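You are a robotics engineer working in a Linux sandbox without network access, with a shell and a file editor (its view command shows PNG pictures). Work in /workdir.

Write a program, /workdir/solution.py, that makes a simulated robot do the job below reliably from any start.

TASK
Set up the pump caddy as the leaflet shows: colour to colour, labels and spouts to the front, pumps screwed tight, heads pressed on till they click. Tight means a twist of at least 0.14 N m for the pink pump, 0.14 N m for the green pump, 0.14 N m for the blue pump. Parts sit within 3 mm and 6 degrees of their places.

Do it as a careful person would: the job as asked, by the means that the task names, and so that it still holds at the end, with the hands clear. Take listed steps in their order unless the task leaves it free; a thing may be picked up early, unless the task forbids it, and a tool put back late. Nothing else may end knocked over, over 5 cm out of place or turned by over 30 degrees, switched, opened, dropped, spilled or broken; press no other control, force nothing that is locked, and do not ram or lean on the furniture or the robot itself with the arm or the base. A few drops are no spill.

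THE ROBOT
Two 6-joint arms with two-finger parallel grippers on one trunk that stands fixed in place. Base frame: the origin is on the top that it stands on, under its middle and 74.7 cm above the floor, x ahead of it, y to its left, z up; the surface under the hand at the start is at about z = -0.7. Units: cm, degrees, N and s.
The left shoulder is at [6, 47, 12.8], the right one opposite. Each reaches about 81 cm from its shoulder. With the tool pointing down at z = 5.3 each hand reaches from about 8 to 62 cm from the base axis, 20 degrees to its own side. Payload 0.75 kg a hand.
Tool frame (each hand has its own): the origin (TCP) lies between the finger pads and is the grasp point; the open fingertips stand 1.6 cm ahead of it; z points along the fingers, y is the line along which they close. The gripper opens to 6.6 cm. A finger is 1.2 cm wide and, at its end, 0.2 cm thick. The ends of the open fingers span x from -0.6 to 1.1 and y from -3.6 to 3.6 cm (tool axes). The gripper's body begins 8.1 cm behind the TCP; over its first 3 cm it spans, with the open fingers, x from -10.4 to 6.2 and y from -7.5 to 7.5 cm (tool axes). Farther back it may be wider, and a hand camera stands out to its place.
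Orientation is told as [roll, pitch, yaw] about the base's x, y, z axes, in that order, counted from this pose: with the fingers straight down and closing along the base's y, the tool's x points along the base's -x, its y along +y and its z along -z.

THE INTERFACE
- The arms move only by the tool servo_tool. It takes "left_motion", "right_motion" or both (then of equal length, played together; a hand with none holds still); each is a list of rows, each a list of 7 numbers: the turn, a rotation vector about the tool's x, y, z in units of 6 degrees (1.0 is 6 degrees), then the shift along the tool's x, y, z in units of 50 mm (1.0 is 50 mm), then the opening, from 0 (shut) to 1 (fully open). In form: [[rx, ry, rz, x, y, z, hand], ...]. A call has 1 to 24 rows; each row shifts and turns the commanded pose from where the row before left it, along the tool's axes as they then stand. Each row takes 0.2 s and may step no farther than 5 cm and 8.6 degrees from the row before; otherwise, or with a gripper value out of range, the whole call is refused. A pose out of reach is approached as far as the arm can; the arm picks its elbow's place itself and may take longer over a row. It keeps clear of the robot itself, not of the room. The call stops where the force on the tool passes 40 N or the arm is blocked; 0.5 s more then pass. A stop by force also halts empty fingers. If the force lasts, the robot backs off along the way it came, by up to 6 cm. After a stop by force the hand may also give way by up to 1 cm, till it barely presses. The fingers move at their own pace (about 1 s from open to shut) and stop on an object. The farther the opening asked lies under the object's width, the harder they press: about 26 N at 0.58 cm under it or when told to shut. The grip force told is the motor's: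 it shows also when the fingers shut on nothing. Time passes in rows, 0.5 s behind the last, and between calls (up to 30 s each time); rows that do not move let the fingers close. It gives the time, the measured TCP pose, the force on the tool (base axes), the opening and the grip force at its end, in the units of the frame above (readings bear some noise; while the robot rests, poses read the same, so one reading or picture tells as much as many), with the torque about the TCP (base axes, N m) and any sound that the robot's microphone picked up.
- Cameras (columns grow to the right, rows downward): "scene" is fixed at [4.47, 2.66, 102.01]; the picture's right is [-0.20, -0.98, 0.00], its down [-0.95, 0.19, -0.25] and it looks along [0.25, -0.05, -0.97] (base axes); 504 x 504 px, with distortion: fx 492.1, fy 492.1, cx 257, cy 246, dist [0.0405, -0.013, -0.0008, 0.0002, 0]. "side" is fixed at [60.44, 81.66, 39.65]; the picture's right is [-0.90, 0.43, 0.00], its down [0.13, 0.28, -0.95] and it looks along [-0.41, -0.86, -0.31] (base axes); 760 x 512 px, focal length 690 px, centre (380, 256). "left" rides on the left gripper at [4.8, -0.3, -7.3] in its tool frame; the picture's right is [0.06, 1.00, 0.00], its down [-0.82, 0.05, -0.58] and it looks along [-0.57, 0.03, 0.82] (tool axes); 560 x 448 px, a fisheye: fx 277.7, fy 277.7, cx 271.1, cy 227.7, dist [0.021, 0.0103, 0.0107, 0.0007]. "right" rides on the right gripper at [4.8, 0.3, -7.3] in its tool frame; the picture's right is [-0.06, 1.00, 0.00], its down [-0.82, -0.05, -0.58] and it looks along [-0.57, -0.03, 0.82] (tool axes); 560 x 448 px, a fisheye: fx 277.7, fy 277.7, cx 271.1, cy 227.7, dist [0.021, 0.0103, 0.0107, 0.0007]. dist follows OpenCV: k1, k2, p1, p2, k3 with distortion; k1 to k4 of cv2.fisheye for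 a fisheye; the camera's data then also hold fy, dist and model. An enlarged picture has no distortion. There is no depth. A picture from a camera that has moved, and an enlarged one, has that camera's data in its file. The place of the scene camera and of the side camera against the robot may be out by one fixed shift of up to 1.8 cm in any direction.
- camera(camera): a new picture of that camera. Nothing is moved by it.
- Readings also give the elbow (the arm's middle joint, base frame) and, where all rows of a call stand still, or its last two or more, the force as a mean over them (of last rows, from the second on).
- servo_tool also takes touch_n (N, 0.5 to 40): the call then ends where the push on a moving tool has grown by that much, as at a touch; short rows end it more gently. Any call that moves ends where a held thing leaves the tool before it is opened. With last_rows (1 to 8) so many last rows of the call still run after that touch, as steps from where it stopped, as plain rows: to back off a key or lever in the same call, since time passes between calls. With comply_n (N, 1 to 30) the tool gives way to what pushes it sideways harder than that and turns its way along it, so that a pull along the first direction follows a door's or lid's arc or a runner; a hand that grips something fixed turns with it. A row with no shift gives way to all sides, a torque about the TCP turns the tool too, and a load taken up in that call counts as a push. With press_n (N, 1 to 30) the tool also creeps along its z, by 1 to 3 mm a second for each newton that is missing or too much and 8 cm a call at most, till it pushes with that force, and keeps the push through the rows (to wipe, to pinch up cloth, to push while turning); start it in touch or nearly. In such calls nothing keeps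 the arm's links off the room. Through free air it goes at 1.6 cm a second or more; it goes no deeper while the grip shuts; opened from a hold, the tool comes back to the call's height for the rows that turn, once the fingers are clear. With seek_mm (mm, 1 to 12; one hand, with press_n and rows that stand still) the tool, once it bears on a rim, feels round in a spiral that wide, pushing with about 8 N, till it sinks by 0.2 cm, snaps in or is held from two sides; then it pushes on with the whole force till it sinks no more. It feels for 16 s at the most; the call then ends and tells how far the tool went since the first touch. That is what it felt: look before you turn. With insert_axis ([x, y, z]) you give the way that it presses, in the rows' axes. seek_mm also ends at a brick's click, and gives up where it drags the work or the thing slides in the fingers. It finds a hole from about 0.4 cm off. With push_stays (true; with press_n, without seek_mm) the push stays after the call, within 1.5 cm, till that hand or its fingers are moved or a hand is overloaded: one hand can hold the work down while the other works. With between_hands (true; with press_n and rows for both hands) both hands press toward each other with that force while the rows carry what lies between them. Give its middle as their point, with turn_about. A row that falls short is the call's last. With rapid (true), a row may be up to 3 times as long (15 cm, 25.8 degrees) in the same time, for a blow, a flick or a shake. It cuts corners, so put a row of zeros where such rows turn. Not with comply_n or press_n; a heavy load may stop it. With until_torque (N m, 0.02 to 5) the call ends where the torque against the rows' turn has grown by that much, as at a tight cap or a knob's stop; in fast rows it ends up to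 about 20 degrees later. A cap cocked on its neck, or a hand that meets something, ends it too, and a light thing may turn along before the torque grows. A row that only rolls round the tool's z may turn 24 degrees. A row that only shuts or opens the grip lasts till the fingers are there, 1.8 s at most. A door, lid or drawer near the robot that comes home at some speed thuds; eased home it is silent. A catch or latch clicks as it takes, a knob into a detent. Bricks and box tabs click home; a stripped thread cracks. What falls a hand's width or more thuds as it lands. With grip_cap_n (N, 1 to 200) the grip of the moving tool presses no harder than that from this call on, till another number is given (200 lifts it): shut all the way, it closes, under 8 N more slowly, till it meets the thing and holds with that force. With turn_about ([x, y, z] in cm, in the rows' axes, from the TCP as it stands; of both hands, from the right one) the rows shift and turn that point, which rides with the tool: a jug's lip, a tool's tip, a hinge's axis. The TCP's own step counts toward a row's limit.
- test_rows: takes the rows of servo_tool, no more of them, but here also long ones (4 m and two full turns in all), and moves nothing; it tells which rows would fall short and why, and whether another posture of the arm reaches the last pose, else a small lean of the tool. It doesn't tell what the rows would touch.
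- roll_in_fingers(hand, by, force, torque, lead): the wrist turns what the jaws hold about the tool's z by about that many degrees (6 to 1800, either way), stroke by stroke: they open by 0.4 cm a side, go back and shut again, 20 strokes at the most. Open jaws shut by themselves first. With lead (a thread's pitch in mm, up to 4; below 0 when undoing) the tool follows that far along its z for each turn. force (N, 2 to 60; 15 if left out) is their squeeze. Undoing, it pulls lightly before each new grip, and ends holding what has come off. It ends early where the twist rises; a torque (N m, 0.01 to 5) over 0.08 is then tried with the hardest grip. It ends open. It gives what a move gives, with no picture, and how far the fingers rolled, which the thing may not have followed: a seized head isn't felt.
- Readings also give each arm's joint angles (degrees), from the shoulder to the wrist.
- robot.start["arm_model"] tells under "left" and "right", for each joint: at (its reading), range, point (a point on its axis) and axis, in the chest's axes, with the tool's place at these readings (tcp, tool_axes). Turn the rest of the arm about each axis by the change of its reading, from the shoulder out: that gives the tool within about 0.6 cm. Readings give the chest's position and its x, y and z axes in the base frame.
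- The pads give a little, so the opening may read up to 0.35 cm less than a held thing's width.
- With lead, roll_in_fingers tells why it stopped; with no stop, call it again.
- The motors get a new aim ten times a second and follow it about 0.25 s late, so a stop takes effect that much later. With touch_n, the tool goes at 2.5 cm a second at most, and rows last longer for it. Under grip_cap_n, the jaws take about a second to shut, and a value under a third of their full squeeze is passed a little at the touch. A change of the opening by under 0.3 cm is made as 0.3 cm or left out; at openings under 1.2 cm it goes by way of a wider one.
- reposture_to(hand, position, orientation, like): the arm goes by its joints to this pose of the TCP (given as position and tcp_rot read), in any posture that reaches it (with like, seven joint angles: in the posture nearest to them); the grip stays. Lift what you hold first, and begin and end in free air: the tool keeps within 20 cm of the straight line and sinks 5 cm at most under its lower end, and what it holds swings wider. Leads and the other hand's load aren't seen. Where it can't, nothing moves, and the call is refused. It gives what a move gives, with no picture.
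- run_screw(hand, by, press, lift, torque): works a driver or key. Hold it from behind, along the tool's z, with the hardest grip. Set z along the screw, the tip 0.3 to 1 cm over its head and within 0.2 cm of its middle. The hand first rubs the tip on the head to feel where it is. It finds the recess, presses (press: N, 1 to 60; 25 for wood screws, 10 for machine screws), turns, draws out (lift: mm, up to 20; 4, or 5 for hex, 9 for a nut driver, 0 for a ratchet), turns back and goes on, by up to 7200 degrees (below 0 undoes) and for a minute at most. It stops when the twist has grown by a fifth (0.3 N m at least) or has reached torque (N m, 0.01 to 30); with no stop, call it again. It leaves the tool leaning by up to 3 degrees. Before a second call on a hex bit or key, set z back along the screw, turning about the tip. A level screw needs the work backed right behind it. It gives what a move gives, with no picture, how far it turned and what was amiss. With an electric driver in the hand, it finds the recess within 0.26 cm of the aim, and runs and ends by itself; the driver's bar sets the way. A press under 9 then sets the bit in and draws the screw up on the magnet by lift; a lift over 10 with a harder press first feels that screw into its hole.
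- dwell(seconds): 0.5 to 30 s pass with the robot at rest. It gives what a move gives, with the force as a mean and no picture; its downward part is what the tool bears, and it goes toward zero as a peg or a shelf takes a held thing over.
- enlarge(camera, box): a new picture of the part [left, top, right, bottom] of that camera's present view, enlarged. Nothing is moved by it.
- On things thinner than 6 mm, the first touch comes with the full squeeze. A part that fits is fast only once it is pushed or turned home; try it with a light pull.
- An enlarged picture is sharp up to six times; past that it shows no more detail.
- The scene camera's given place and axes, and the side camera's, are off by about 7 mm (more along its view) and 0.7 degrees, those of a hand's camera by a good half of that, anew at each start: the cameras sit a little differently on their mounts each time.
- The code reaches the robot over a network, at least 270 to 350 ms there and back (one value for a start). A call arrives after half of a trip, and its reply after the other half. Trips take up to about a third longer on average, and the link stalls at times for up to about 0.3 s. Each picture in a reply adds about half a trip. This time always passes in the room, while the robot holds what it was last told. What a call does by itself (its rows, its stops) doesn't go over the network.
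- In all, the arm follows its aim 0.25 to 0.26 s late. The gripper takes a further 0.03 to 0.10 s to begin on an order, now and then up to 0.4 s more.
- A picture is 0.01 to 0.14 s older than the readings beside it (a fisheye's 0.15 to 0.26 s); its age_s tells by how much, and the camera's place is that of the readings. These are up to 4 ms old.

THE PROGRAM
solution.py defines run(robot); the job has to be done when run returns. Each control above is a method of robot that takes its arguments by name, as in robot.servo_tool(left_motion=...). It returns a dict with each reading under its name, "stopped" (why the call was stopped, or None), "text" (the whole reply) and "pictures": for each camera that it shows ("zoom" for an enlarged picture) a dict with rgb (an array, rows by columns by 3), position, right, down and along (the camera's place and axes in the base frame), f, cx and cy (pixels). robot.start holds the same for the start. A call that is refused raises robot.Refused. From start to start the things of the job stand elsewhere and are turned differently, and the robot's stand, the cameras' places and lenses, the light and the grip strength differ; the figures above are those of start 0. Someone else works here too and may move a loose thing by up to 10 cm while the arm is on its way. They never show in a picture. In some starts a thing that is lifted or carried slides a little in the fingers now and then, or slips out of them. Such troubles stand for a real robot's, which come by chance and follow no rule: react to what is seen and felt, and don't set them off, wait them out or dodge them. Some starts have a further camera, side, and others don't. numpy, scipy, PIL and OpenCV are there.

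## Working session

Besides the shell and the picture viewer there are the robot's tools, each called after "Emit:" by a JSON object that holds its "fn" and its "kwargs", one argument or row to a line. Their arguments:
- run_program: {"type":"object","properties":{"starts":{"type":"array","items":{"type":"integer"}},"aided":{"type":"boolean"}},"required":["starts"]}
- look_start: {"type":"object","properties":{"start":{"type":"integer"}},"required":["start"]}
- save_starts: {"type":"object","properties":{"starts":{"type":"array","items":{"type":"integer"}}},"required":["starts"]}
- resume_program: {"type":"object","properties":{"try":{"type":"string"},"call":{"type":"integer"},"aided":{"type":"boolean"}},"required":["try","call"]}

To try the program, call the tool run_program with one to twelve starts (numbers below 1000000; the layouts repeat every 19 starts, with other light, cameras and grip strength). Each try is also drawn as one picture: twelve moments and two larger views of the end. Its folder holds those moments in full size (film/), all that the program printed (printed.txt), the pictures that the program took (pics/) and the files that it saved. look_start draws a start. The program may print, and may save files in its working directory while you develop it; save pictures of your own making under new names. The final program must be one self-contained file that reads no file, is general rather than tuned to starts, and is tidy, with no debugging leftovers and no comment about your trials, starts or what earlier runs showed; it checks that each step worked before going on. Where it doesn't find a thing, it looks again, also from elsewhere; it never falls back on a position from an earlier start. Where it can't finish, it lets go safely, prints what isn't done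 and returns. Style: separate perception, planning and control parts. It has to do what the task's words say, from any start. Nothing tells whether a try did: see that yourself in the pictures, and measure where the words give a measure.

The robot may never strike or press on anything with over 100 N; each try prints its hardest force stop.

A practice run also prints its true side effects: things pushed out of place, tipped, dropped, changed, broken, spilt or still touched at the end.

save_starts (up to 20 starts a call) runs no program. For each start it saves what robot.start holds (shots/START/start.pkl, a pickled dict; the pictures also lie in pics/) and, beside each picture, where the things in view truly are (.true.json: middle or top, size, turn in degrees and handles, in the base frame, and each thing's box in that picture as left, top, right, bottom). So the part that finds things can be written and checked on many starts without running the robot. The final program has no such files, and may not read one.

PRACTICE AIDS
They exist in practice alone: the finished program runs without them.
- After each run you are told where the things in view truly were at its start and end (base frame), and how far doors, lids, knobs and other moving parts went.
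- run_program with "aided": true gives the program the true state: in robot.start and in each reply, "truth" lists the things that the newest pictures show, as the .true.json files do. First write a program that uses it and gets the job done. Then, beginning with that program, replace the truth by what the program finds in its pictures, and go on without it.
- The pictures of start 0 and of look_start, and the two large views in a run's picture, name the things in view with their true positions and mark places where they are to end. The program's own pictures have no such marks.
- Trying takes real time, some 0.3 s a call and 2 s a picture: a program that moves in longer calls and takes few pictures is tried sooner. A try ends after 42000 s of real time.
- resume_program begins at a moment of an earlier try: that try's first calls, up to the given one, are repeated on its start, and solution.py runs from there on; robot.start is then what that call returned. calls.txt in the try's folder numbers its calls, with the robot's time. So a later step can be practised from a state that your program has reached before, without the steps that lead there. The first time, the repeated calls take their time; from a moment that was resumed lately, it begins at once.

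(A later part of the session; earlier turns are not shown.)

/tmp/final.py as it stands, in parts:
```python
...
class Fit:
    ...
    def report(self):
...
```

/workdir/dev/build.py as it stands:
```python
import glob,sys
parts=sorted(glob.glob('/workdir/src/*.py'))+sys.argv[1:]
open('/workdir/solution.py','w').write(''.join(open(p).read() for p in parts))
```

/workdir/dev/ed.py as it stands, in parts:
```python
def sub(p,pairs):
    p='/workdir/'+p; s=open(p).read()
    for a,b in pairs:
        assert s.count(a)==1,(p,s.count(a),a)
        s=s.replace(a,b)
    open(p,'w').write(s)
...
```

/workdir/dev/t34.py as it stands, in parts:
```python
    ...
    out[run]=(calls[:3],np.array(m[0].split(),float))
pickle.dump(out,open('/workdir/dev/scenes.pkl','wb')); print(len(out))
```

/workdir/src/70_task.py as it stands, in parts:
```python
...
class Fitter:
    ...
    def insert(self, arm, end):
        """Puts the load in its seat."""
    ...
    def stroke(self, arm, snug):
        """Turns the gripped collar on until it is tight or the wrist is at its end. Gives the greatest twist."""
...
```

View /workdir/runs/025_start384/film.png

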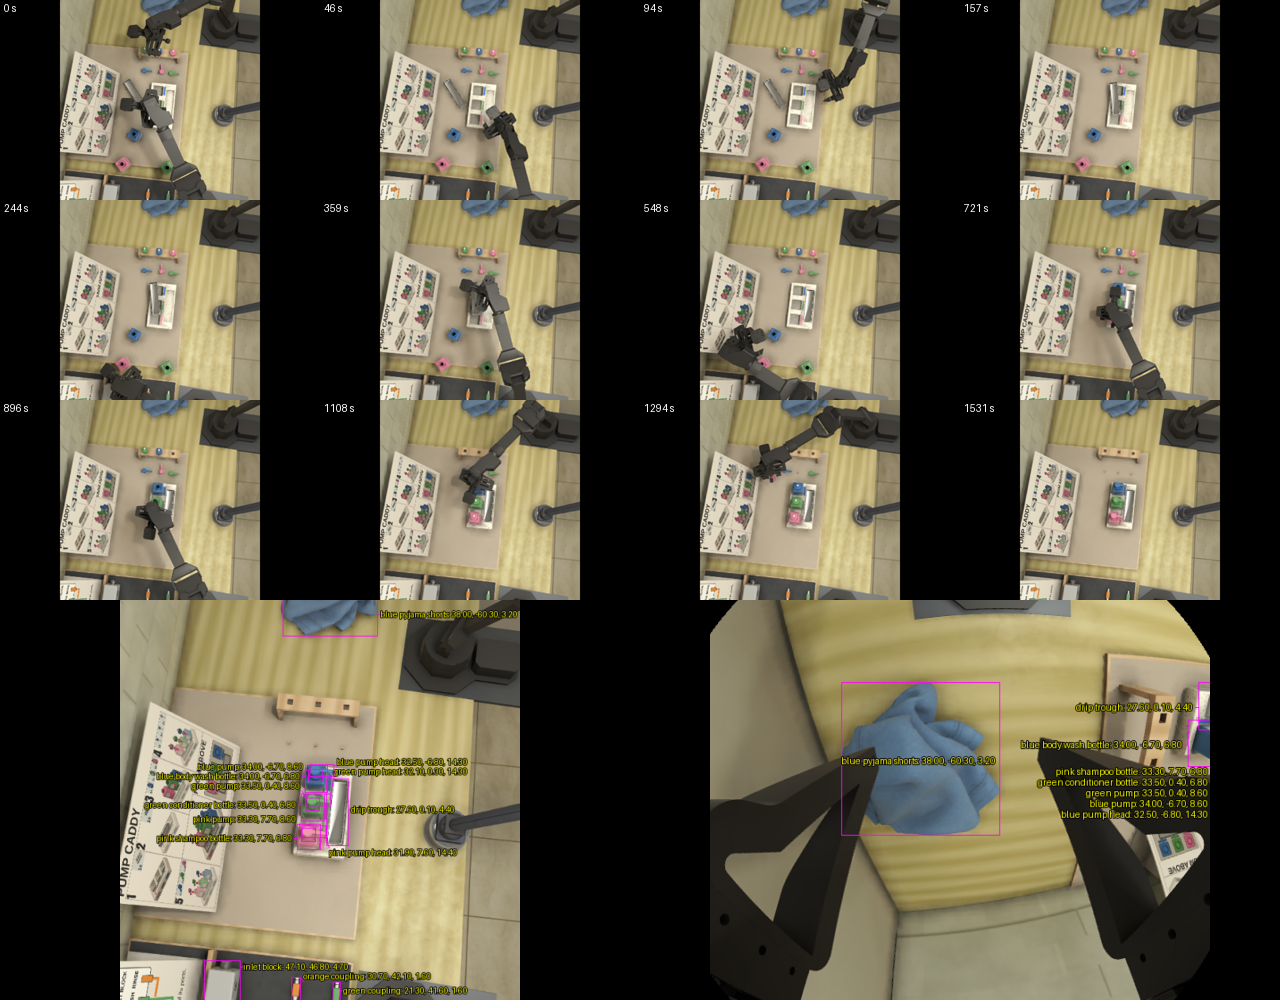

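```bash
cd /workdir && cat src/70_task.py
```

```text
# ======================================================================================
# The job: getting about and looking
# ======================================================================================

class Station:
    """The arms and the cameras at the work place."""

    SEARCH_POINTS = ((0, 0), (18, 4), (-18, 4), (0, 14), (0, -13), (-34, 6), (33, 4), (20, -12), (-20, -12))

    def __init__(self, robot):
        self.robot = robot
        self.arms = [Arm(robot, side) for side in SIDES]
        self.scene = SceneCamera(robot)
        self.world, self.eyes = None, {}

    def go(self, arm, goal, margin=2.0):
        """Brings an arm to a posture, with the other arm out of the way."""
        if goal is None:
            raise Trouble(f"the {arm.side} arm cannot reach there")
        for other in self.arms:
            if other is not arm and goal is not PARKED:
                self.park(other)
        route = plan_route(arm, self.world, goal, margin)
        if route is None:
            raise Trouble(f"the {arm.side} arm has no free way")
        arm.travel(route)
        arm.correction = np.eye(4)

    def park(self, *arms):
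        for arm in arms:
            if not is_parked(arm):
                self.go(arm, PARKED)
                arm.forget_aim()  # a stop of the other arm changes this one's aim too

    def survey(self):
        self.park(*self.arms)
        self.scene.survey()

    def prepare(self):
        for arm in self.arms:
            arm.travel([PARKED])
        self.world = self.scene.find_caddy() or self.scene.find_caddy()
        if self.world is None:
            raise Trouble("the caddy is not to be seen")
        self.scene.survey()
        for arm in self.arms:
            arm.calibration = Calibration(arm.kinematics, self.world.base, arm.told_mount)
            self.eyes[arm] = HandCamera(self.robot, arm, self.world)
            self.calibrate(arm)
            self.world.base = arm.calibration.base
        self.survey()

    def calibrate(self, arm):
        """Looks at the caddy from postures as unlike as may be, to learn how the arm's readings err."""
        eye, used, good = self.eyes[arm], [], 0
        while good < 6 and len(used) < 10:
            first = good == 0
            slopes, distance, margin = ((15, 30), 27, 3.9) if first else ((10, 28, 45, 60), 21, 2.5)
            views = plan_views([arm], self.world, CADDY_SIZE * Z, slopes, distance, margin)
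            if not views:
                break
            view = max(views, key=lambda v: min([np.linalg.norm(v.posture - q) for q in used] + [90]) - 30 * v.cost)
            used.append(view.posture)
            self.go(arm, view.posture, margin - 0.4)
            picture = eye.shoot()
            if first:
                eye.fix_mount()
            if eye.first_fix() if first else eye.fix_hand():
                good += 1
                eye.white = picture.white if eye.white is None else eye.white
        log("calib", arm.calibration.values[:12], arm.calibration.values[12:18], arm.calibration.values[18:])
        if good < 2:
            raise Trouble(f"the {arm.side} hand's camera does not make out the caddy")

    def look(self, arm):
        if arm.held and not arm.grips_load:
            raise Trouble(f"the {arm.held.name} has slipped from the fingers")
        self.eyes[arm].look()
        return self.eyes[arm]

    def look_round(self, target, slopes, distance, count, gain=lambda eye: 1.0):
        """Looks at a point from one place after another. Yields the camera that has looked."""
        taken = []
        while len(taken) < count:
            view = best_view(plan_views(self.arms, self.world, target, slopes, distance), gain, taken)
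            if view is None:
                return
            taken.append(view)
            view.arm.opening = FULL_OPENING
            self.go(view.arm, view.posture)
            yield self.look(view.arm)

    def examine(self, part):
        """Looks at a part from close by until two views agree on how it lies. If none do, it is lost."""
        for eye in self.look_round(part.last_seen, (15, 35), 21, 3):
            found = eye.search(part)
            log("examine", part.name, None if found is None else (found[:3, 3], found[2, :3]))
            if found is not None:
                agreed = abs(apply(found, part.shape.vertices) - apply(part.pose, part.shape.vertices)).max() < 0.9
                if not agreed:
                    part.lose()
                part.note(found)
                if isinstance(part, Bottle):
                    eye.read_label(part)
                if agreed:
                    return
        part.lose()

    def search(self, part):
        """Finds a part with the hand cameras: where it is thought to be, near its last place, all over the work top."""
        if part.seated:
            self.inspect([part])
        elif part.pose is not None:
            self.examine(part)
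        points = sorted(self.SEARCH_POINTS, key=lambda point: np.linalg.norm(point - part.last_seen[:2]))
        for point, count in [(part.last_seen[:2], 3)] + [(point, 1) for point in points]:
            for eye in self.look_round(np.r_[point, 4], (20, 45), 23, count) if part.pose is None else ():
                found = eye.search(part)
                if found is not None:
                    part.note(found)
                    self.examine(part)
                if part.pose is not None:
                    break
        if part.pose is None:
            raise Trouble(f"the {part.name} is not to be found")

    def take_stock(self, part):
        """After a mishap with a part: looks whether the other things have stayed in their places, and finds it."""
        self.survey()
        others = [other for other in self.world.parts
                  if other.seated and other.host is self.world.caddy and other is not part]
        if others:
            self.inspect(others)
        if part.host_in_place:
            self.search(part)

    def find_label(self, bottle):
        """Looks at the sides of a standing bottle until it is known which one bears the label."""
        for eye in self.look_round(apply(bottle.pose, LABEL_HEIGHT * Z), (40, 52, 64), 20, 5,
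                                   lambda point: bottle.shows_to(point, self.world.things(bottle))):
            eye.sight(bottle, bottle.pose)
            eye.read_label(bottle)
            if bottle.label_known:
                return

    def inspect(self, parts):
        """Looks at parts in the caddy; at those that do not show well or do not seem right, from elsewhere too."""
        doubted, unseen = list(parts), set(parts)

        def shown(part, point):
            return part.shows_to(point, self.world.things(part))

        middle = np.mean([part.last_seen for part in parts], axis=0)
        for eye in self.look_round(middle, (28, 45), 22, 3, lambda point: sum(shown(part, point) for part in doubted)):
            for part in list(doubted):
                found = eye.locate(part, part.pose, 0.15, 1.5)
                if found is not None:
                    part.note(found)
                    unseen.discard(part)
                    if isinstance(part, Bottle):
                        eye.read_label(part)
                    if part.done and shown(part, eye.picture.pose[:3, 3]) > 0.5:
                        doubted.remove(part)
                log("inspect", part.name, found is not None, part.done, part in doubted, None if found is None else (found[:3, 3], "%.1f" % (yaw_of(found) / DEG)))
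            if not doubted:
                break
        for part in unseen:
            part.lose()


# ======================================================================================
# The job: handling the parts
# ======================================================================================

class Fitter:
    """Takes the parts to their seats and fastens them there."""

    NUDGES = 0.15 * np.array([[0, 0, 0], [0, 0, 0], X, -X, Y, -Y])  # where to aim, try by try, at an opening
    WOUND_BACK, WOUND_ON, WRIST_END = -150.0, 138.0, 164.0  # the wrist's roll in screwing, degrees
    SHAKE = 14.0  # degrees by which the open hand rolls to and fro to come free of a part
    TWIST_RISE = 0.09  # N m
    TWIST_FREE, TWIST_TIGHT, TWIST_FULL = 0.12, 0.2, 0.27  # N m as read, with about 0.05 of the wrist's own friction
    CLICK_FORCES = (14, 18, 22, 26, 30, 35)  # N

    def __init__(self, station):
        self.station, self.arms, self.world = station, station.arms, station.world
        self.tried = collections.defaultdict(collections.Counter)  # for each part, how often each arm and grip was used
        self.setbacks = collections.Counter()  # how often each thing has gone wrong with each part

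    # ---- taking and leaving

    def close_in(self, arm, part, grip, place):
        """Brings the open fingers round a resting part, looking on the way. Gives the part's pose."""
        arm.opening = opening_for(part, grip)
        self.station.go(arm, arm.solve(stand_off(arm, place @ grip.tool, part.approach)))
        place = self.station.look(arm).sight(part, place)
        arm.move(stand_off(arm, place @ grip.tool, part.approach - 1.5))
        place = self.station.look(arm).sight(part, place)
        lag = arm.push(backed(place @ grip.tool, 0.9))
        if lag > 0.7 or arm.push(place @ grip.tool) > max(0.45, lag + 0.3):
            raise Trouble(f"the fingers met something on their way to the {part.name}")
        arm.settle(place @ grip.tool, shift=0.1, turn=1.0 * DEG, tries=3)
        return place

    def shut(self, arm, part, grip):
        arm.grip = grip
        arm.set_opening(0.0)
        log("gripped", part.name, arm.width, arm.reply[arm.side + "_grip_force"])
        if not arm.grips_load:
            raise Trouble(f"the fingers did not close on the {part.name}")

    def came_along(self, arm, part, tool):
        """Looks whether a part has moved with the hand since the tool was in that pose."""
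        eye = self.station.look(arm)
        along = arm.tool @ inverse(tool) @ part.pose
        found = eye.locate(part, along)
        log("along?", part.name, None if found is None else (found - along)[:3, 3])
        return found is not None and np.linalg.norm((found - along)[:3, 3]) < 0.7

    def lift_off(self, arm, height):
        """Lifts the load, unless it lifts its bottle too. Tells whether it came free."""
        part, tool = arm.held, arm.tool
        if isinstance(part.host, Part) and part.over_seat(arm.load):
            arm.move(shifted(tool, 1.6 * Z))
            if self.came_along(arm, part.hosts[-2], tool):
                arm.push(tool)
                part.caught = True
                return False
        arm.move(shifted(tool, Z * height))
        return True

    def take(self, part, leg):
        arm = leg.arm
        place = self.close_in(arm, part, leg.grip, leg.start)
        self.shut(arm, part, leg.grip)
        arm.held, arm.hold, part.seated = part, inverse(arm.tool) @ place, False
        self.station.look(arm)
        if not self.lift_off(arm, part.lift(place)):
            raise Trouble(f"the {part.name} holds on to its bottle")

    def draw_back(self, arm, part):
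        """Draws the open hand back from a part, and makes sure that the part does not come along on a finger."""
        tool = arm.tool
        clear = stand_off(arm, tool, part.approach)
        for shake in (part.clings, True, True):
            for way in (1, -1) if shake else ():
                arm.roll(way * math.copysign(self.SHAKE, self.WOUND_ON - arm.solve(tool) @ arm.kinematics.roll))
            arm.move(blend(tool, clear, 1.6 / part.approach))
            if not self.came_along(arm, part, tool):
                break
            log("CLINGS", part.name)
            arm.push(tool)
        arm.move(clear)

    def let_go(self, arm):
        """Opens the fingers, draws back and looks how the part has come to rest."""
        part = arm.held
        arm.relax()
        part.pose, arm.held = arm.load, None
        arm.set_opening(opening_for(part, arm.grip))
        self.draw_back(arm, part)
        self.station.look(arm).sight(part, part.pose)

    @staticmethod
    def over(arm, end, height):
        """The tool's pose that holds the load so high over a pose."""
        return shifted(end, Z * height) @ inverse(arm.hold)

    def hover(self, arm, end, height, leading=0.0):
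        """Holds the load right over its goal, most exactly at the height `leading` on its axis."""
        target = self.over(arm, end, height)
        arm.move(target)
        reach = np.linalg.norm(arm.held.shape.vertices[:, :2], axis=1).max()
        arm.settle(target, apply(arm.hold, Z * leading), turn=np.array([0.7 * DEG, 0.7 * DEG, 0.04 / reach]))

    def set_down(self, arm, end):
        """Leaves the load in a resting pose."""
        lift = arm.held.lift(end)
        self.station.go(arm, arm.solve(self.over(arm, end, lift + 0.8)))
        self.station.look(arm)
        self.hover(arm, end, lift - 0.8)
        for height in (0.5, 0.0, -0.4, -0.8):
            if arm.push(self.over(arm, end, height)) > 0.25 + max(height, 0):
                break
        self.let_go(arm)

    # ---- putting in

    @staticmethod
    def bear_down(arm, target, force, point):
        """Presses the load down and listens for a head's click. Tells why the arm stopped, if it did."""
        stopped = arm.press(target, force, point)
        if arm.clicked and isinstance(arm.held, Head):
            arm.held.fastened = arm.held.caught = True
        return stopped

    def sink(self, arm, end, height):
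        """Lowers the load to a height over its goal, pressing if it sticks. Tells whether it got there."""
        target = self.over(arm, end, height)
        arm.push(target)
        for share in (0.4, 1.0):
            if arm.tool[2, 3] - target[2, 3] > 0.15 + 0.15 * share:
                self.bear_down(arm, target, share * arm.held.seating_force, apply(arm.hold, arm.held.middle))
        log("sunk to", arm.load[:3, 3] - end[:3, 3], "of %.2f" % height)
        return arm.held.caught or arm.tool[2, 3] - target[2, 3] < 0.33

    def enter(self, arm, end, gate):
        """Brings the load into the opening that it meets at this height. Gives the pose of the seat as found."""
        part = arm.held
        leading = part.shape.vertices[:, 2].min() + part.gates[0] - gate
        for tries, nudge in enumerate(self.NUDGES):
            if tries and not self.lift_off(arm, 1.0):
                return end
            goal = shifted(end, nudge)
            arm.move(self.over(arm, goal, gate + 1.0))
            self.station.look(arm)
            self.hover(arm, goal, gate + 0.35, leading)
            if self.sink(arm, goal, gate - part.lead_in):
                return goal
        raise Trouble(f"the {part.name} does not go in")

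    def insert(self, arm, end):
        """Puts the load in its seat."""
        part = arm.held
        turn, above = inverse(part.seat) @ end, self.over(arm, end, part.lift(end))
        if isinstance(part, Head):  # from right above, it would hide the stem
            above = shifted(above, 4 * above[:3, 1] * np.sign(above[:3, 1] @ (arm.shoulder - above[:3, 3])))
        self.station.go(arm, arm.solve(above))
        eye = self.station.look(arm)
        if eye.misses_caddy:
            raise Trouble("the caddy is not where it was")
        if isinstance(part.host, Part):
            found = eye.locate(part.host, part.host.pose, 0.1, 1.0)
            if found is not None:
                offset = np.clip((found - part.host.pose)[:3, 3], -0.2, 0.2)
                part.host.pose = shifted(part.host.pose, offset * [1, 1, 0])
        end = part.seat @ turn
        for gate in part.gates:
            goal = self.enter(arm, end, gate)
        if isinstance(part, Head) and not arm.grip.lean:  # leaning, the wrist is too soft to press straight
            self.click(arm, goal)
        else:
            self.sink(arm, goal, part.proud - 0.1)
        self.let_go(arm)
        log("inserted", part.name, part.seated, part.fastened, part.pose[:3, 3])
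        if not part.seated:
            raise Trouble(f"the {part.name} does not sit right")

    # ---- fastening

    def click(self, arm, end):
        """Presses the held head ever harder until it is heard to click."""
        home = self.over(arm, end, 0.0)
        for force in self.CLICK_FORCES:
            too_deep = arm.tool[2, 3] < home[2, 3] - 0.45
            if arm.held.fastened or too_deep or self.bear_down(arm, home, force, arm.hold[:3, 3]):
                return

    def press_on(self, head):
        """Grips a head on its stem from above, turns its spout to the front and presses it home."""
        arm, grip = plan_on_seat(self.arms, self.world, head, head.pressing_grips)
        place = self.close_in(arm, head, grip, head.pose)
        self.shut(arm, head, grip)
        arm.held, arm.hold = head, inverse(arm.tool) @ place
        arm.push(self.over(arm, head.seat, head.height_over_seat))
        self.click(arm, head.seat)
        self.let_go(arm)
        head.fastened = head.caught = head.fastened or head.seated and head.height_over_seat < 0.12

    def stroke(self, arm, snug):
        """Turns the gripped collar on until it is tight or the wrist is at its end. Gives the greatest twist."""
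        if not snug:
            arm.press(arm.tool, 2.5, np.zeros(3))
            stopped = arm.roll(self.WOUND_ON - arm.rolled, 12.0, until_torque=self.TWIST_RISE)
            log("stroke to %.0f twist %.2f" % (arm.rolled, arm.twist), arm.tool[:3, 3], arm.reply[arm.side + "_contact_force"], arm.width)
            if not stopped and arm.twist < self.TWIST_FREE:
                return arm.twist
        start, width, twists = arm.tool[:3, 3], arm.width, [0.0]
        while len(twists) < 12 and max(twists) < self.TWIST_FULL and arm.rolled < self.WRIST_END:
            arm.roll(4.0)
            twists.append(arm.twist)
            log("  slice %.0f twist %.2f" % (arm.rolled, arm.twist), arm.tool[:3, 3] - start, arm.reply[arm.side + "_contact_force"], arm.width)
            slipping = np.linalg.norm(arm.tool[:3, 3] - start) > 0.25 or arm.width < width - 0.06
            if slipping or len(twists) > 4 and max(twists) < self.TWIST_FREE:
                break
        return max(twists)

    def tighten(self, pump):
        """Screws a pump down until it holds the twist in two grips running and its collar is at the shoulder."""
        arm, grip = plan_on_seat(self.arms, self.world, pump, pump.twisting_grips, self.WOUND_BACK)
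        place = self.close_in(arm, pump, grip, pump.pose)
        yaw, held_twist = yaw_of(place), False
        for _ in range(12):
            begin = arm.rolled
            self.shut(arm, pump, grip)
            tight = self.stroke(arm, held_twist) >= self.TWIST_TIGHT
            turned = arm.rolled - begin
            arm.relax()
            arm.set_opening(opening_for(pump, grip))
            arm.roll(-turned)
            arm.reposture(arm.q)
            place = level_pose(*self.station.look(arm).sight(pump, place)[:3, 3], yaw)
            log("STROKE turned %.0f tight %s height %.2f" % (turned, tight, pump.height_over_seat), place[:3, 3], truth_of(pump))
            pump.caught = pump.height_over_seat < pump.proud + 0.2
            pump.fastened = tight and held_twist and turned < 40 and pump.height_over_seat < 0.3
            if pump.fastened or not pump.seated:
                break
            held_twist = tight
            arm.settle(place @ grip.tool, shift=0.08, turn=np.array([0.7, 0.7, 5]) * DEG, tries=4)
        self.draw_back(arm, pump)

    # ---- one part from where it lies to done

    def advance(self, part):
        """Does the next thing that the part needs."""
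        if isinstance(part, Bottle) and part.upright and not part.label_known:
            self.station.find_label(part)
        if not (part.seated or part.caught):
            leg = GripPlanner(self.arms, self.world, part).plan(self.tried[part])
            log("LEG", part.name, leg.arm.side, "lean", leg.grip.lean, "at", leg.grip.point, "cost %.2f" % leg.cost, leg.final, leg.end[:3, 3])
            self.tried[part][leg.arm, leg.grip] += 1
            self.take(part, leg)
            (self.insert if leg.final else self.set_down)(leg.arm, leg.end)
        if (part.seated or part.caught) and not part.done:
            (self.tighten if isinstance(part, Pump) else self.press_on)(part)

    def free_hand(self, arm):
        """After a mishap: puts back what the hand still holds, and draws the hand clear."""
        part = arm.held
        if part and arm.grips_load and not part.caught:
            with contextlib.suppress(Trouble):
                height = part.lift(arm.load) - (arm.load - part.seat)[2, 3] if part.over_seat(arm.load) else 0.0
                if height <= 0 or self.lift_off(arm, height):
                    self.set_down(arm, part.pose)
        if arm.held:
            if arm.grips_load and not part.caught:
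                self.lower_to_rest(arm)
            part.pose, arm.held = arm.load, None
            if not part.caught:
                part.lose()
        if not is_parked(arm):
            arm.relax()
            arm.set_opening(min(arm.width + 1.0, FULL_OPENING))
            for target in (backed(arm.tool, 4), backed(arm.tool, 2), shifted(arm.tool, 2 * Z)):
                with contextlib.suppress(Trouble):
                    arm.move(target)
                    break

    @staticmethod
    def lower_to_rest(arm):
        """Lowers the load onto whatever is under it."""
        with contextlib.suppress(Trouble):
            while apply(arm.load, arm.held.shape.vertices)[:, 2].min() > -BOARD_THICKNESS:
                if arm.push(shifted(arm.tool, -Z)) > 0.7:
                    break

    def install(self, part, attempts=10):
        """Works on a part until it is done, or the same thing has gone wrong again and again."""
        unsure = False
        for _ in range(attempts):
            try:
                if unsure or part.pose is None:
                    self.station.take_stock(part)
                if part.host_in_place and not part.done:
                    self.advance(part)
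                if part.done or not part.host_in_place:
                    return
                unsure = False
            except Trouble as trouble:
                print(f"Setback: {trouble}.")
                log("TROUBLE", part.name, trouble)
                for arm in self.arms:
                    self.free_hand(arm)
                self.setbacks[part, str(trouble)] += 1
                if self.setbacks[part, str(trouble)] > 2:
                    return
                unsure = True


def assemble(station):
    """Takes the leaflet's steps in their order, and goes on only when a step has worked."""
    fitter, steps = Fitter(station), station.world.steps
    rounds = [0] * len(steps)
    while True:
        step = next((k for k, parts in enumerate(steps) if not all(part.done for part in parts)), None)
        if step is None or rounds[step] == 3:
            return
        rounds[step] += 1
        for part in far_seats_first(steps[step]):
            if not part.done:
                fitter.install(part)
        if all(part.done for part in steps[step]):
            station.inspect(steps[step])


def run(robot):
    station = Station(robot)
    try:
        station.prepare()
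        assemble(station)
        station.park(*station.arms)
    except Trouble as trouble:
        print(f"Stopped: {trouble}.")
    left = [part.name for part in station.world.parts if not part.done] if station.world else ["everything"]
    print("Not done: " + ", ".join(left) + "." if left else "The pump caddy is set up.")
```

```bash
cd /workdir && cat src/25_parts.py
```

```text
class Space:
    """Tells how near points come to a set of things."""

    def __init__(self, things):
        placed = [(solid, thing.pose) for thing in things for solid in thing.shape.solids]
        self.middles = np.array([apply(T, solid.middle) for solid, T in placed])
        self.radii = np.array([solid.radius for solid, _ in placed])
        self.normals = [solid.normals @ T[:3, :3].T for solid, T in placed]
        self.offsets = [solid.offsets + normals @ T[:3, 3] for (solid, T), normals in zip(placed, self.normals)]

    def clearance(self, points, limit=4.0):
        bounds = cdist(self.middles, points) - self.radii[:, None]
        for k in np.flatnonzero(bounds.min(1) < limit):
            near = points[bounds[k] < limit]
            if len(near):
                limit = min(limit, (near @ self.normals[k].T - self.offsets[k]).max(1).min())
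        return limit


class Grip:
    """A way to hold a part: `tool` is the tool's pose in the part's frame."""

    def __init__(self, point, closing_deg, lean_deg, pad, width, cost=0.0):
        """The pad point (in the tool's frame) lies on the part's point; the fingers lean about their closing line."""
        closing = rot(Z * closing_deg * DEG) @ Y
        along = rot(closing * lean_deg * DEG) @ -Z
        R = np.c_[np.cross(closing, along), closing, along]
        self.tool, self.point = pose(R, point - R @ pad), np.asarray(point, float)
        self.lean, self.width = lean_deg, width
        self.cost = cost + (lean_deg / 35) ** 2 * (1.0 if lean_deg < 0 else 1.5)


class Part(Thing):
    """One of the things to be put together. `pose` is None until it has been found."""

    kind = None
    FULL_TURN = 2 * math.pi
    period = FULL_TURN  # turned about its own axis by this, its outline is the same; 0 if round
    turns = (0.0,)  # turns about its own axis that make no difference to the job
    ups = (Z,)  # which of its own directions mostly point up when it lies loose
    flanks = ()  # which ones may point up when it is laid down on the way to being set upright
    mass = 0.02  # kg
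    spare = 1.6  # how much wider than the part the fingers open to take it
    approach = 5.0  # the straight stretch along the fingers before a grip and after letting go
    gates = ()  # the heights over its seat at which it has to find its way into an opening, the highest first
    lead_in = 0.65  # how far it is lowered past a gate to tell that it is in
    proud = 0.0  # how high over its seat it stands until it is screwed or pressed home
    clings = False  # whether it is apt to stay on a finger that has let go of it
    play = 0.12  # how far from where its seat is thought to be it can sit
    seating_force = 6.0  # N
    grips = ()

    def __init__(self, colour, shape, seat, host):
        super().__init__(f"{colour} {self.kind}" if colour else self.kind, shape, None)
        self.colour = colour
        self.own_seat, self.host = seat, host  # its place in the frame of the thing that takes it
        self.guest = None  # the part that it takes in turn
        self.seated = False  # whether the last look showed it in its seat
        self.caught = False  # whether a thread or a catch holds it there
        self.fastened = not self.proud
        self.last_seen = np.zeros(3)
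        self.body = [s for s in shape.solids if s.edge == colour or not colour]
        corners = np.vstack([s.vertices for s in self.body])
        self.middle = (corners.min(0) + corners.max(0)) / 2

    @property
    def seat(self):
        return self.host.pose @ self.own_seat

    @property
    def hosts(self):
        """The things that bear it, from its own host down to the caddy."""
        return [self.host] + (self.host.hosts if isinstance(self.host, Part) else [])

    @property
    def upright(self):
        return tilt_of(self.pose) < 25 * DEG

    @property
    def all_ups(self):
        """Directions of its own, evenly spread, that stand for all the ways in which it can lie askew."""
        return [rot(Z * turn) @ rot(X * tilt) @ Z for tilt in np.linspace(0, math.pi, 9)
                for count in [max(1, round(2.5 * self.period * math.sin(tilt)))]
                for turn in np.linspace(0, self.period, count, endpoint=False)]

    @property
    def host_in_place(self):
        return all(host.seated for host in self.hosts[:-1])

    @property
    def ready_to_seat(self):
        return True

    @property
    def done(self):
        return self.seated and self.fastened and self.faces_front

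    @property
    def faces_front(self):
        yaw = yaw_of(inverse(self.seat) @ self.pose)
        return not self.period or min(abs(wrap(yaw - turn)) for turn in self.turns) < 4.5 * DEG

    @property
    def turned_to_fit(self):
        return self.faces_front

    def steady(self, place):
        """Whether it can stay in this pose without leaning on something."""
        return True

    def shows_to(self, eye, others):
        """How well a camera there would see whether it sits right, from 0 to 1."""
        return 1.0

    def over_seat(self, place, within=1.5):
        return self.host_in_place and place is not None and np.linalg.norm(place[:2, 3] - self.seat[:2, 3]) < within

    def note(self, place):
        """Takes in a measured pose. In its seat the part stands upright, within its play."""
        self.pose, self.last_seen = place, apply(place, self.middle)
        self.seated = (self.over_seat(place, 0.2 + self.play) and self.ready_to_seat and self.turned_to_fit
                       and tilt_of(place) < 5 * DEG and -0.4 < self.height_over_seat < 0.3 + 1.3 * self.proud)
        if self.seated:
            least, most = [-self.play, -self.play, 0], [self.play, self.play, 2 * self.proud]
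            offset = np.clip((place - self.seat)[:3, 3], least, most)
            self.pose = level_pose(*self.seat[:3, 3] + offset, yaw_of(place))
        elif not self.over_seat(place):
            self.caught, self.fastened = False, not self.proud

    @property
    def height_over_seat(self):
        """Of its highest point."""
        return apply(self.pose, self.shape.vertices)[:, 2].max() - apply(self.seat, self.shape.vertices)[:, 2].max()

    def lose(self):
        if self.pose is not None:
            self.last_seen = apply(self.pose, self.middle)
        self.pose, self.seated = None, False

    def resting(self, up, yaw, x, y, ground):
        """The pose in which it rests on the ground with its middle over (x, y)."""
        R = rot(Z * yaw) @ rot_between(up, Z)
        middle = R @ self.middle
        return pose(R, [x - middle[0], y - middle[1], ground - (self.shape.vertices @ R[2]).min()])

    def rests(self):
        """Which of its own directions may point up when it is put down on the way, the preferred one first."""
        return [Z] + ([] if self.upright else sorted(self.flanks, key=lambda up: -up @ self.pose[2, :3])[:2])

    def lift(self, place):
        """How far it is to be drawn straight up from this pose."""
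        return 2.0 + (self.gates[0] if self.over_seat(place) else 0.0)


class Trough(Part):
    kind, period, turns, gates = "trough", math.pi, (0.0, math.pi), (CADDY_SIZE[2] - SLOT_FLOOR,)
    grips = [Grip([x, 0, TROUGH_SIZE[2]], 0, lean, [0.3, 0, 1.0], TROUGH_SIZE[1], abs(x + 2.5) / 5)
             for x in (-2.5, 0.0, 2.5) for lean in (0, -15, -30, -45, 15, 30)]

    def __init__(self, caddy):
        super().__init__(None, trough_shape(), level_pose(0, SLOT_Y, SLOT_FLOOR), caddy)

    def steady(self, place):
        return abs(place[2, :3]).max() > math.cos(16 * DEG)


class Bottle(Part):
    kind, period, ups, gates = "bottle", math.pi / 2, (Z, Y), (CADDY_SIZE[2] - POCKET_FLOOR,)
    flanks, mass, approach, seating_force = (X, Y, -X, -Y), 0.2, 6.5, 10.0
    grips = [Grip([0, 0, height], closing, lean, [0.2, 0, FINGERTIP - depth], BOTTLE_WIDTH, cost)
             for height, depth, cost, leans in ((7.4, 1.0, 0.0, (0, -15, -30, -45, 15, 30)),
                                                (5.8, 0.4, 0.5, (-45, -60, -75, 45, 60)),
                                                (4.8, 0.5, 0.0, (-90, 90)),
                                                (2.8, 0.4, 1.0, (-90, 90, -115, 115)),
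                                                (5.5, -0.4, 2.0, (-60, -90, 60, 90)),
                                                (4.5, -1.35, 6.0, (-90, 90)))
             for closing in (0, 90, 180, 270) for lean in leans]

    def __init__(self, colour, caddy, x):
        super().__init__(colour, bottle_shape(colour), level_pose(x, POCKET_Y, POCKET_FLOOR), caddy)
        self.forget_label()

    @property
    def ready_to_seat(self):
        return self.label_known

    def shows_to(self, eye, others):
        """Counts the sides that may bear the label."""
        sides = [0] if self.label_known else np.flatnonzero(self.sides >= min(0, self.sides.max()))
        normals = np.array([self.pose[:3, :3] @ rot(Z * side * math.pi / 2) @ -Y for side in sides])
        points = apply(self.pose, LABEL_HEIGHT * Z) + normals * BOTTLE_WIDTH / 2
        return (ramp((unit(eye - points) * normals).sum(1), 0.3, 0.5) * ~hidden(eye, points, others)).sum()

    def note(self, place):
        super().note(place)
        self.reshape()

    def lose(self):
        super().lose()
        self.forget_label()

    def reshape(self):
        """Out of its seat, its shape includes the parts that are fast on it."""
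        fast = [] if self.seated or self.guest is None else [self.guest.caught, self.guest.guest.caught]
        self.shape = bottle_shape(self.colour, self.label_known, sum(fast))

    def forget_label(self):
        self.label_known = False
        self.sides = np.zeros(4)  # for each side, from the front round to the right: above 0 a label, below 0 plain
        self.reshape()

    def note_sides(self, verdicts):
        """Takes in what a picture showed of its sides, and turns the pose's front to the label once that is sure."""
        self.sides = self.sides + verdicts
        best, second = np.argsort(-self.sides, kind="stable")[:2]
        self.label_known = self.sides[best] > max(0, self.sides[second]) or self.sides[best] == 0 > self.sides[second]
        if self.label_known:
            self.pose, self.sides = self.pose @ pose(rot(Z * best * math.pi / 2)), np.roll(self.sides, -best)
        self.note(self.pose)


class Pump(Part):
    kind, period, turns, ups = "pump", 0.0, np.arange(24) * 15 * DEG, (Z, unit([0, 1, 0.17]))
    gates = (TUBE_LENGTH + BOTTLE_HEIGHT - COLLAR_SEAT, BOTTLE_HEIGHT - COLLAR_SEAT)
    flanks, lead_in, proud, play, clings = ups[1:], 0.52, 0.75, 0.25, True
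    grips = [Grip([0, 0, 1.15 if lean else 1.0], 0, lean, [0.25 if lean else 0.0, 0, 1.0], 2 * COLLAR_RADIUS)
             for lean in (0, -15, -30, -45, -60, -85, 15, 30, 45, 60, 85)]
    twisting_grips = [Grip([0, 0, 1.0], closing, 0, [0, 0, 1.0], 2 * COLLAR_RADIUS) for closing in range(0, 360, 10)]

    def __init__(self, colour, bottle):
        super().__init__(colour, pump_shape(colour), level_pose(0, 0, COLLAR_SEAT), bottle)
        bottle.guest = self

    def resting(self, up, yaw, x, y, ground):
        """Upright, it hangs in the rack."""
        return level_pose(x, y, RACK_HEIGHT, yaw) if up[2] == 1 else super().resting(up, yaw, x, y, ground)

    def rests(self):
        return super().rests()[1:]

    def lift(self, place):
        return super().lift(place) if self.over_seat(place) or tilt_of(place) > 25 * DEG else TUBE_LENGTH + 1.5


class Head(Part):
    kind, gates, spare, approach = "head", (STEM_TOP - HEAD_SEAT,), 1.2, 4.5
    lead_in, proud, play, seating_force = 0.47, 0.4, 0.25, 10.0
    grips = [Grip([0, 0, 1.75], side + off, lean, [0.2, 0, 0.8], 2 * HEAD_RADIUS, (off / 40) ** 2)
             for side in (90, 270) for off in (0, -18, 18, -35, 35) for lean in (0, -15, -30, -45, 15, 30, 45)]
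    pressing_grips = [Grip([0, 0, 1.75], side + off, lean, [0.2, 0, 0.8], 2 * HEAD_RADIUS,
                           cost + (off / 40) ** 2 + abs(lean) / 3)
                      for side, cost in ((90, 0.4), (270, 0.0))
                      for off in (0, -18, 18, -35, 35) for lean in (0, -8, 8, -15, 15)]

    def __init__(self, colour, pump):
        super().__init__(colour, head_shape(colour), level_pose(0, 0, HEAD_SEAT), pump)
        pump.guest = self

    @property
    def seat(self):
        """The spout points to the caddy's front, however the pump is turned."""
        return pose(self.hosts[-1].pose[:3, :3], apply(self.host.pose, self.own_seat[:3, 3]))

    @property
    def turned_to_fit(self):
        return True

    def turn_told_by(self, points):
        return (points[:, 1] < -2.0).sum() >= 7

    def shows_to(self, eye, others):
        """The spout does not stand out against a thing of its own colour."""
        spout = apply(self.pose, box_corners((-0.7, 0.7), (-2.5, -3.4, -SPOUT_REACH), (1.75,)))
        return 1.0 - hidden(eye, spout, others, colour=self.colour).mean()


def ground_level(x, y):
    """The height of the work top."""
    return 0.0 if y > BOARD_FRONT and x < BOARD_END else -BOARD_THICKNESS


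def in_work_area(x, y):
    return abs(x) < 52 and -34 < y < LEAFLET_FOOT


class World:
    """What is known about the work place. `base` is the pose of the robot's base frame in it."""

    def __init__(self, order, base):
        self.base = base
        self.caddy = Thing("caddy", caddy_shape(order), np.eye(4))
        self.leaflet = Thing("leaflet", leaflet_shape(), np.eye(4))
        self.top = Thing("top", WORK_TOP, np.eye(4))
        self.rack = None
        self.trough = Trough(self.caddy)
        self.bottles = [Bottle(colour, self.caddy, k * POCKET_PITCH) for colour, k in zip(order, (-1, 0, 1))]
        self.pumps = [Pump(bottle.colour, bottle) for bottle in self.bottles]
        self.heads = [Head(pump.colour, pump) for pump in self.pumps]
        self.steps = [[self.trough], self.bottles, self.pumps, self.heads]
        self.parts = sum(self.steps, [])

    def add_rack(self):
        """The rack stands under the pumps that hang in it."""
        points = np.array([p.pose[:2, 3] for p in self.pumps if p.pose is not None and p.upright and not p.seated])
        if len(points) > 1:
            a, b = max(itertools.combinations(points, 2), key=lambda ends: np.linalg.norm(ends[0] - ends[1]))
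            place = level_pose(*(a + b) / 2, 0, heading(b - a) - math.pi / 2)
            self.rack = Thing("rack", rack_shape(), place)

    def move_caddy(self, place):
        for part in [part for part in self.parts if part.over_seat(part.pose)]:
            part.pose = place @ inverse(self.caddy.pose) @ part.pose
            part.last_seen = apply(part.pose, part.middle)
        self.caddy.pose = place

    def things(self, *without):
        """The things on the work top whose poses are known; a bottle out of its seat stands for what is fast on it."""
        parts = [part for part in self.parts if part.pose is not None and (part.host_in_place or not part.caught)]
        return [t for t in (self.caddy, self.leaflet, self.rack, *parts) if t is not None and t not in without]

    def obstacles(self, *without):
        fixtures = [self.top, Thing("next", NEXT_STATION, np.eye(4)), Thing("stands", ROBOT_STANDS, self.base)]
        return self.things(*without) + [t for t in fixtures if t not in without]

    def surface(self, x, y):
        """The height of the caddy or else of the work top."""
        on_caddy = np.all(abs(apply(inverse(self.caddy.pose), [x, y, 0])) < CADDY_SIZE / 2)
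        return CADDY_SIZE[2] if on_caddy else ground_level(x, y)

    def bears(self, part, place):
        """Whether a part can rest in a pose: not sunk into the work top, and steady on it or leaning on something."""
        points = apply(place, part.shape.skin)
        lowest, grounds = points[:, 2].min(), [ground_level(x, y) for x, y, _ in points]
        if lowest < min(grounds) - 0.5:
            return False
        return (lowest < max(grounds) + 0.6 and part.steady(place)
                or Space(self.obstacles(part, self.top)).clearance(points) < 0.5)
```

```bash
cd /workdir && sed -n 1,56p src/50_planning.py; echo ......; sed -n 122,270p src/50_planning.py
```

```text
# ======================================================================================
# Planning
# ======================================================================================

FINGER_SKIN = np.vstack([Solid(FINGER_WEDGE).skin(0.5), Solid(FINGER_KNUCKLE).skin(1.2)])
BODY_SKIN = np.vstack([solid.skin(1.8) for solid in HAND_BODY.solids])
FOREARM_RADIUS = 4.0
SAFE_LEVEL = COLLAR_SEAT + HEAD_SEAT + HEAD_HEIGHT + 2.5
PARKED = np.array([-24.0, -25.0, 105.0, 0.0, 100.0, -24.0])  # each arm beside its own shoulder, out of the view


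def is_parked(arm):
    return abs(arm.q - PARKED).max() < 8


def finger_points(opening):
    one = FINGER_SKIN + [0, opening / 2, 0]
    return np.vstack([one, one * [1, -1, 1]])


def strain(q):
    """How awkward a posture is for precise work; infinite where the arm should not go."""
    if q is None or not (abs(q[0]) < 120 and -95 < q[1] < 66 and 25 < q[2] < 165 and abs(q[3]) < 150
                         and 14 < q[4] < 123 and abs(q[5]) < 168):
        return math.inf
    return (max(0, 55 - q[2]) / 25) ** 2 + (max(0, 40 - q[4]) / 25) ** 2 + (q[3] / 110) ** 2 + 0.4 * (q[5] / 165) ** 4


def arm_clearance(arm, space, q, opening, load=None):
    """How near the hand, its load (points in the tool's frame) and the forearm come to things."""
    tool = arm.tool_at(q)
    points = [finger_points(opening), BODY_SKIN] + ([load] if load is not None else [])
    joints = apply(arm.calibration.base, arm.kinematics.chain(q)[1][[2, 4]])
    return min(space.clearance(apply(tool, np.vstack(points))),
               space.clearance(np.linspace(*joints, 9), 4.0 + FOREARM_RADIUS) - FOREARM_RADIUS)


def stride(arm, start, end):
    """About how far the hand's outer parts move between two postures."""
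    poses = [arm.kinematics.forward(q) for q in np.linspace(start, end, 5)]
    twists = np.array([twist_between(a, b) for a, b in zip(poses, poses[1:])])
    return np.linalg.norm(twists[:, :3], axis=1).sum(), np.linalg.norm(twists[:, 3:], axis=1).sum()


def raised(arm, q, level):
    """The posture with the tool no lower than the level, drawn towards the shoulder if need be."""
    tool = arm.tool_at(q)
    if tool[2, 3] > level - 0.5:
        return q
    inward = unit((arm.shoulder - tool[:3, 3]) * [1, 1, 0])
    for pull in range(0, 21, 2):
        higher = arm.solve(shifted(tool, Z * (level - tool[2, 3]) + inward * pull))
        if strain(higher) < math.inf:
            return higher
......


Leg = collections.namedtuple("Leg", "arm grip start end cost final")  # an arm takes a part at `start` to `end`


def opening_for(part, grip):
    return min(grip.width + part.spare, FULL_OPENING) if grip.width else 0.0


def backed(tool, distance):
    return tool @ pose(position=-Z * distance)


def stand_off(arm, tool, distance):
    """The tool drawn back along its fingers; near the end of the arm's reach also leant towards the shoulder."""
    axis = unit(np.cross(Z, arm.shoulder - tool[:3, 3]))
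    for lean in (0, 2, 4, 6, 8):
        leant = nudged(backed(tool, distance), np.r_[0, 0, 0, axis * lean * DEG])
        q = arm.solve(leant)
        if q is not None and q[2] > 36:
            break
    return leant


class GripPlanner:
    """Chooses the arm and the grip for moving a part, by way of free spots if no one grip will do."""

    RELAY_COST, RETRY_COST, SPOTS = 2.5, 0.4, 10

    def __init__(self, arms, world, part):
        self.world, self.part = world, part
        self.space = Space(world.obstacles(part))
        self.holds = list(itertools.product(arms, filter(self.fits, part.grips)))
        self.known_costs = {}

    def fits(self, grip):
        """Whether the open hand slides over the part to this grip without meeting it."""
        own = Space([self.part.at(np.eye(4))])
        points = np.vstack([finger_points(opening_for(self.part, grip)), BODY_SKIN])
        return all(own.clearance(apply(backed(grip.tool, back), points)) > 0.2 for back in (0, 1.5, 3))

    def cost_at(self, arm, grip, place):
        """What it costs to take or leave the part at this pose; infinite if that cannot be done."""
        tool = place @ grip.tool
        if tool[2, 2] > -0.2:
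            return math.inf
        key = (arm.side, *np.round(tool[:3].ravel() + 1e-6, 2))
        if key not in self.known_costs:
            self.known_costs[key] = self.tool_cost(arm, tool, opening_for(self.part, grip), self.part.lift(place))
        return self.known_costs[key]

    def tool_cost(self, arm, tool, opening, lift):
        postures = []
        for T in (tool, backed(tool, self.part.approach), shifted(tool, Z * lift)):
            postures.append(arm.solve(T))
            if strain(postures[-1]) == math.inf or abs(postures[-1] - postures[0]).max() > 45:
                return math.inf
        tips = self.space.clearance(apply(tool, finger_points(opening)), 1.0)
        body = min(self.space.clearance(apply(tool, BODY_SKIN), 2.0),
                   arm_clearance(arm, self.space, postures[1], opening) + 0.4)
        if tips < 0.1 or body < 0.35:
            return math.inf
        return 0.5 * (strain(postures[0]) + max(map(strain, postures))) + max(0, 0.5 - tips) + max(0, 2 - body)

    def options(self, place):
        """For each hold its least cost at this pose, and how the part is thought turned for that."""
        ways = [place @ pose(rot(Z * turn)) for turn in self.part.turns]
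        costs = np.array([[self.cost_at(arm, grip, way) for way in ways] for arm, grip in self.holds])
        return costs.min(1), [ways[k] for k in costs.argmin(1)]

    def spots(self, up):
        """Resting poses on the roomiest parts of the work top, each with what it costs."""
        part, space = self.part, Space(self.world.obstacles(self.part, self.world.top))
        found = []
        for x, y in itertools.product(np.arange(-26, 20, 5), (-16.0, -5.0, 1.0, 7.0, 12.0, 16.0)):
            places = []
            for yaw in np.arange(0, part.FULL_TURN, 30 * DEG) if self.world.surface(x, y) <= 0 else ():
                place = part.resting(up, yaw, x, y, ground_level(x, y))
                points = apply(place, part.shape.skin)
                from_trunk = np.linalg.norm(points[:, :2] - self.world.base[:2, 3], axis=1).min() - 9
                room = min(space.clearance(points), from_trunk)
                if room > 2.0 and abs(points[:, 1] - BOARD_FRONT).min() > 1.0:
                    way = sum(np.linalg.norm((place - end)[:2, 3]) for end in (part.pose, part.seat))
                    places.append((0.3 * (4 - room) + 0.015 * way, place))
            if places:
                found.append(places)
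        return sum(sorted(found, key=lambda places: min(cost for cost, _ in places))[:self.SPOTS], [])

    def has_route(self, leg):
        arm, part = copy.copy(leg.arm), self.part
        arm.q, goal = (arm.solve(shifted(place @ leg.grip.tool, Z * part.lift(place)))
                       for place in (leg.start, leg.end))
        arm.held, arm.hold, arm.width = part, inverse(leg.grip.tool), leg.grip.width
        return plan_route(arm, self.world, goal) is not None

    def plan(self, tried):
        """The next leg of the part's way to its seat. A hold costs the more, the more often it has been tried."""
        part = self.part
        grip_costs = np.array([grip.cost for _, grip in self.holds])
        takes, starts = self.options(part.pose)
        takes = takes + [self.RETRY_COST * tried.get(hold, 0) for hold in self.holds]
        leaves, ends = self.options(part.seat)
        leaves = leaves + grip_costs
        goals = [(leaves if part.ready_to_seat else leaves + math.inf, ends)]
        for up in part.rests():
            if (takes + goals[0][0]).min() < takes.min() + leaves.min() + self.RELAY_COST:
                break
            known = np.min([leaves] + [costs for costs, _ in goals], axis=0)
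            spots = [(extra, *self.options(place)) for extra, place in self.spots(up)]
            for _ in range(2):
                onward = [self.RELAY_COST + extra + (costs + known).min() for extra, costs, _ in spots]
                arrivals = [costs + 0.3 * grip_costs + more for (_, costs, _), more in zip(spots, onward)]
                known = np.min([known] + arrivals, axis=0)
            goals += [(costs, ways) for costs, (_, _, ways) in zip(arrivals, spots)]
            if min((takes + costs).min() for costs, _ in goals) < 12:
                break
        legs = [Leg(*self.holds[k], starts[k], ways[k], takes[k] + costs[k], ways is ends)
                for costs, ways in goals for k in np.flatnonzero(takes + costs < math.inf)]
        blocked = collections.Counter()
        for leg in sorted(legs, key=lambda leg: leg.cost):
            trip = (leg.arm, *np.round(apply(leg.end, part.middle)[:2]))
            if blocked[trip] < 3 and self.has_route(leg):
                return leg
            blocked[trip] += 1
        raise Trouble(f"no arm can bring the {part.name} to its place")


def plan_on_seat(arms, world, part, grips, rolled=None):
    """The arm and the grip for working on a part in its seat; if `rolled` is given, with the wrist turned so far."""
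    space, options = Space(world.obstacles(part, part.host)), []
    for arm, grip in itertools.product(arms, grips):
        tool = part.pose @ grip.tool
        postures = [arm.solve(tool), arm.solve(stand_off(arm, tool, part.approach))]
        cost = sum(map(strain, postures)) / 2 + grip.cost + 0.3 * is_parked(arm)
        if cost < math.inf:
            room = min(arm_clearance(arm, space, q, opening_for(part, grip)) for q in postures)
            cost += 0 if rolled is None else abs(postures[0] @ arm.kinematics.roll - rolled) / 30
            options += [(cost + max(0, 1 - room), arm, grip)] if room > 0.1 else []
    if not options:
        raise Trouble(f"no arm gets at the {part.name} in its place")
    return min(options, key=lambda option: option[0])[1:]


def far_seats_first(parts):
    """An order in which the hand need not reach over the parts that it has already put in."""
    source = np.mean([part.last_seen for part in parts], axis=0)
    return sorted(parts, key=lambda part: -np.linalg.norm(part.seat[:3, 3] - source))
```

```bash
cd /workdir && cat > /tmp/e_rep.py <<'E'
import sys; sys.path.insert(0,'/workdir/dev')
from ed import sub
sub('src/25_parts.py',[
("""        bottle.guest = self

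    def resting""","""        bottle.guest = self
        self.twist = 0.0  # N m, as read when it was last turned

    def resting"""),
])
sub('src/70_task.py',[
("""            tight = self.stroke(arm, held_twist) >= self.TWIST_TIGHT
            turned = arm.rolled - begin
""","""            pump.twist = self.stroke(arm, held_twist)
            tight, turned = pump.twist >= self.TWIST_TIGHT, arm.rolled - begin
"""),
("""def run(robot):
""",'''def report(world):
    left = [part.name for part in world.parts if not part.done] if world else ["everything"]
    if left:
        print(f"Not done: {', '.join(left)}.")
    else:
        twists = ", ".join(f"{pump.colour} {pump.twist:.2f}" for pump in world.pumps)
        print(f"The pump caddy is set up. Twist read on the pumps: {twists} N m.")


def run(robot):
'''),
("""    left = [part.name for part in station.world.parts if not part.done] if station.world else ["everything"]
    print("Not done: " + ", ".join(left) + "." if left else "The pump caddy is set up.")""","""    report(station.world)"""),
])
E
python3 /tmp/e_rep.py && python3 dev/final.py /tmp/final.py | head -3 && python3 dev/build.py dev/rec.py && cat dev/rec.py | head -70
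```

```text
lines 2656 leftovers []
long []
unused ['_']

import pickle,traceback
class Rec:
    def __init__(s,robot): s.r=robot; s.start=robot.start; s.Refused=robot.Refused; s.log=[('start',{},dict(robot.start))]; s.truth={}; s.note(robot.start); s.t=0; globals()['REC']=s
    def note(s,o):
        for t in o.get('truth') or []: s.truth[t['name']]=t
        s.t=o.get('time_s',getattr(s,'__dict__').get('t',0))
    def __getattr__(s,n):
        def f(**k):
            try: o=getattr(s.r,n)(**k)
            except s.Refused as e: log('REFUSED',n,str(e)[:200]); raise
            s.log.append((n,k,dict(o))); s.note(o)
            if o.get('heard'): log('HEARD',o['heard'])
            return o
        return f
    def save(s):
        chunk,size,k=[],0,0
        for e in s.log+[None]:
            if e is None or size>30e6: pickle.dump(chunk,open('log%02d.pkl'%k,'wb')); chunk,size,k=[],0,k+1
            if e is not None: chunk.append(e); size+=sum(p['rgb'].nbytes for p in (e[2].get('pictures') or {}).values())+6000
        pickle.dump(KEPT,open('kept.pkl','wb'))
np.set_printoptions(precision=2,suppress=True,linewidth=190,floatmode='fixed',sign=' ')
def rpy2R(rpy): return Rotation.from_euler('xyz',rpy,degrees=True).as_matrix()@FINGERS_DOWN
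def fmt(tw): return str(tw/np.r_[1,1,1,DEG,DEG,DEG])
KEPT=[]; REC=None; LOGFILE=open('log.txt','w')
def log(*a):
    print('[%d %.0f]'%(len(REC.log)-1,REC.t) if REC else '',*a,file=LOGFILE,flush=True)
def truth_of(part):
    n={'pink bottle':'pink shampoo bottle','green bottle':'green conditioner bottle','blue bottle':'blue body wash bottle','trough':'drip trough'}.get(part.name) or part.name.replace('head','pump head')
    t=REC.truth.get(n); return t and (t['centre'],t['yaw'],t['tilt'])
def keep_picture(p,fit):
    marks=[]
    for thing,points,normals,targets,sure,trust in fit.matches:
        marks.append(np.c_[p.project(apply(thing.pose,points)),fit.misses(thing,points,normals,targets),sure])
    KEPT.append(dict(call=len(REC.log)-1 if REC else 0,told=p.told,pose=p.pose,white=p.white,marks=np.vstack(marks) if marks else np.zeros((0,4)),things=[(t.name,t.pose,t.seen) for t in fit.things],
        priors=[(n,pr,c) for (n,_,c),pr in zip(fit.free,fit.priors)]))
_run=run
def run(robot):
    rb=Rec(robot)
    try: _run(rb)
    except Exception: log(traceback.format_exc()); print(traceback.format_exc()[-600:])
    finally: log('END'); rb.save()
```

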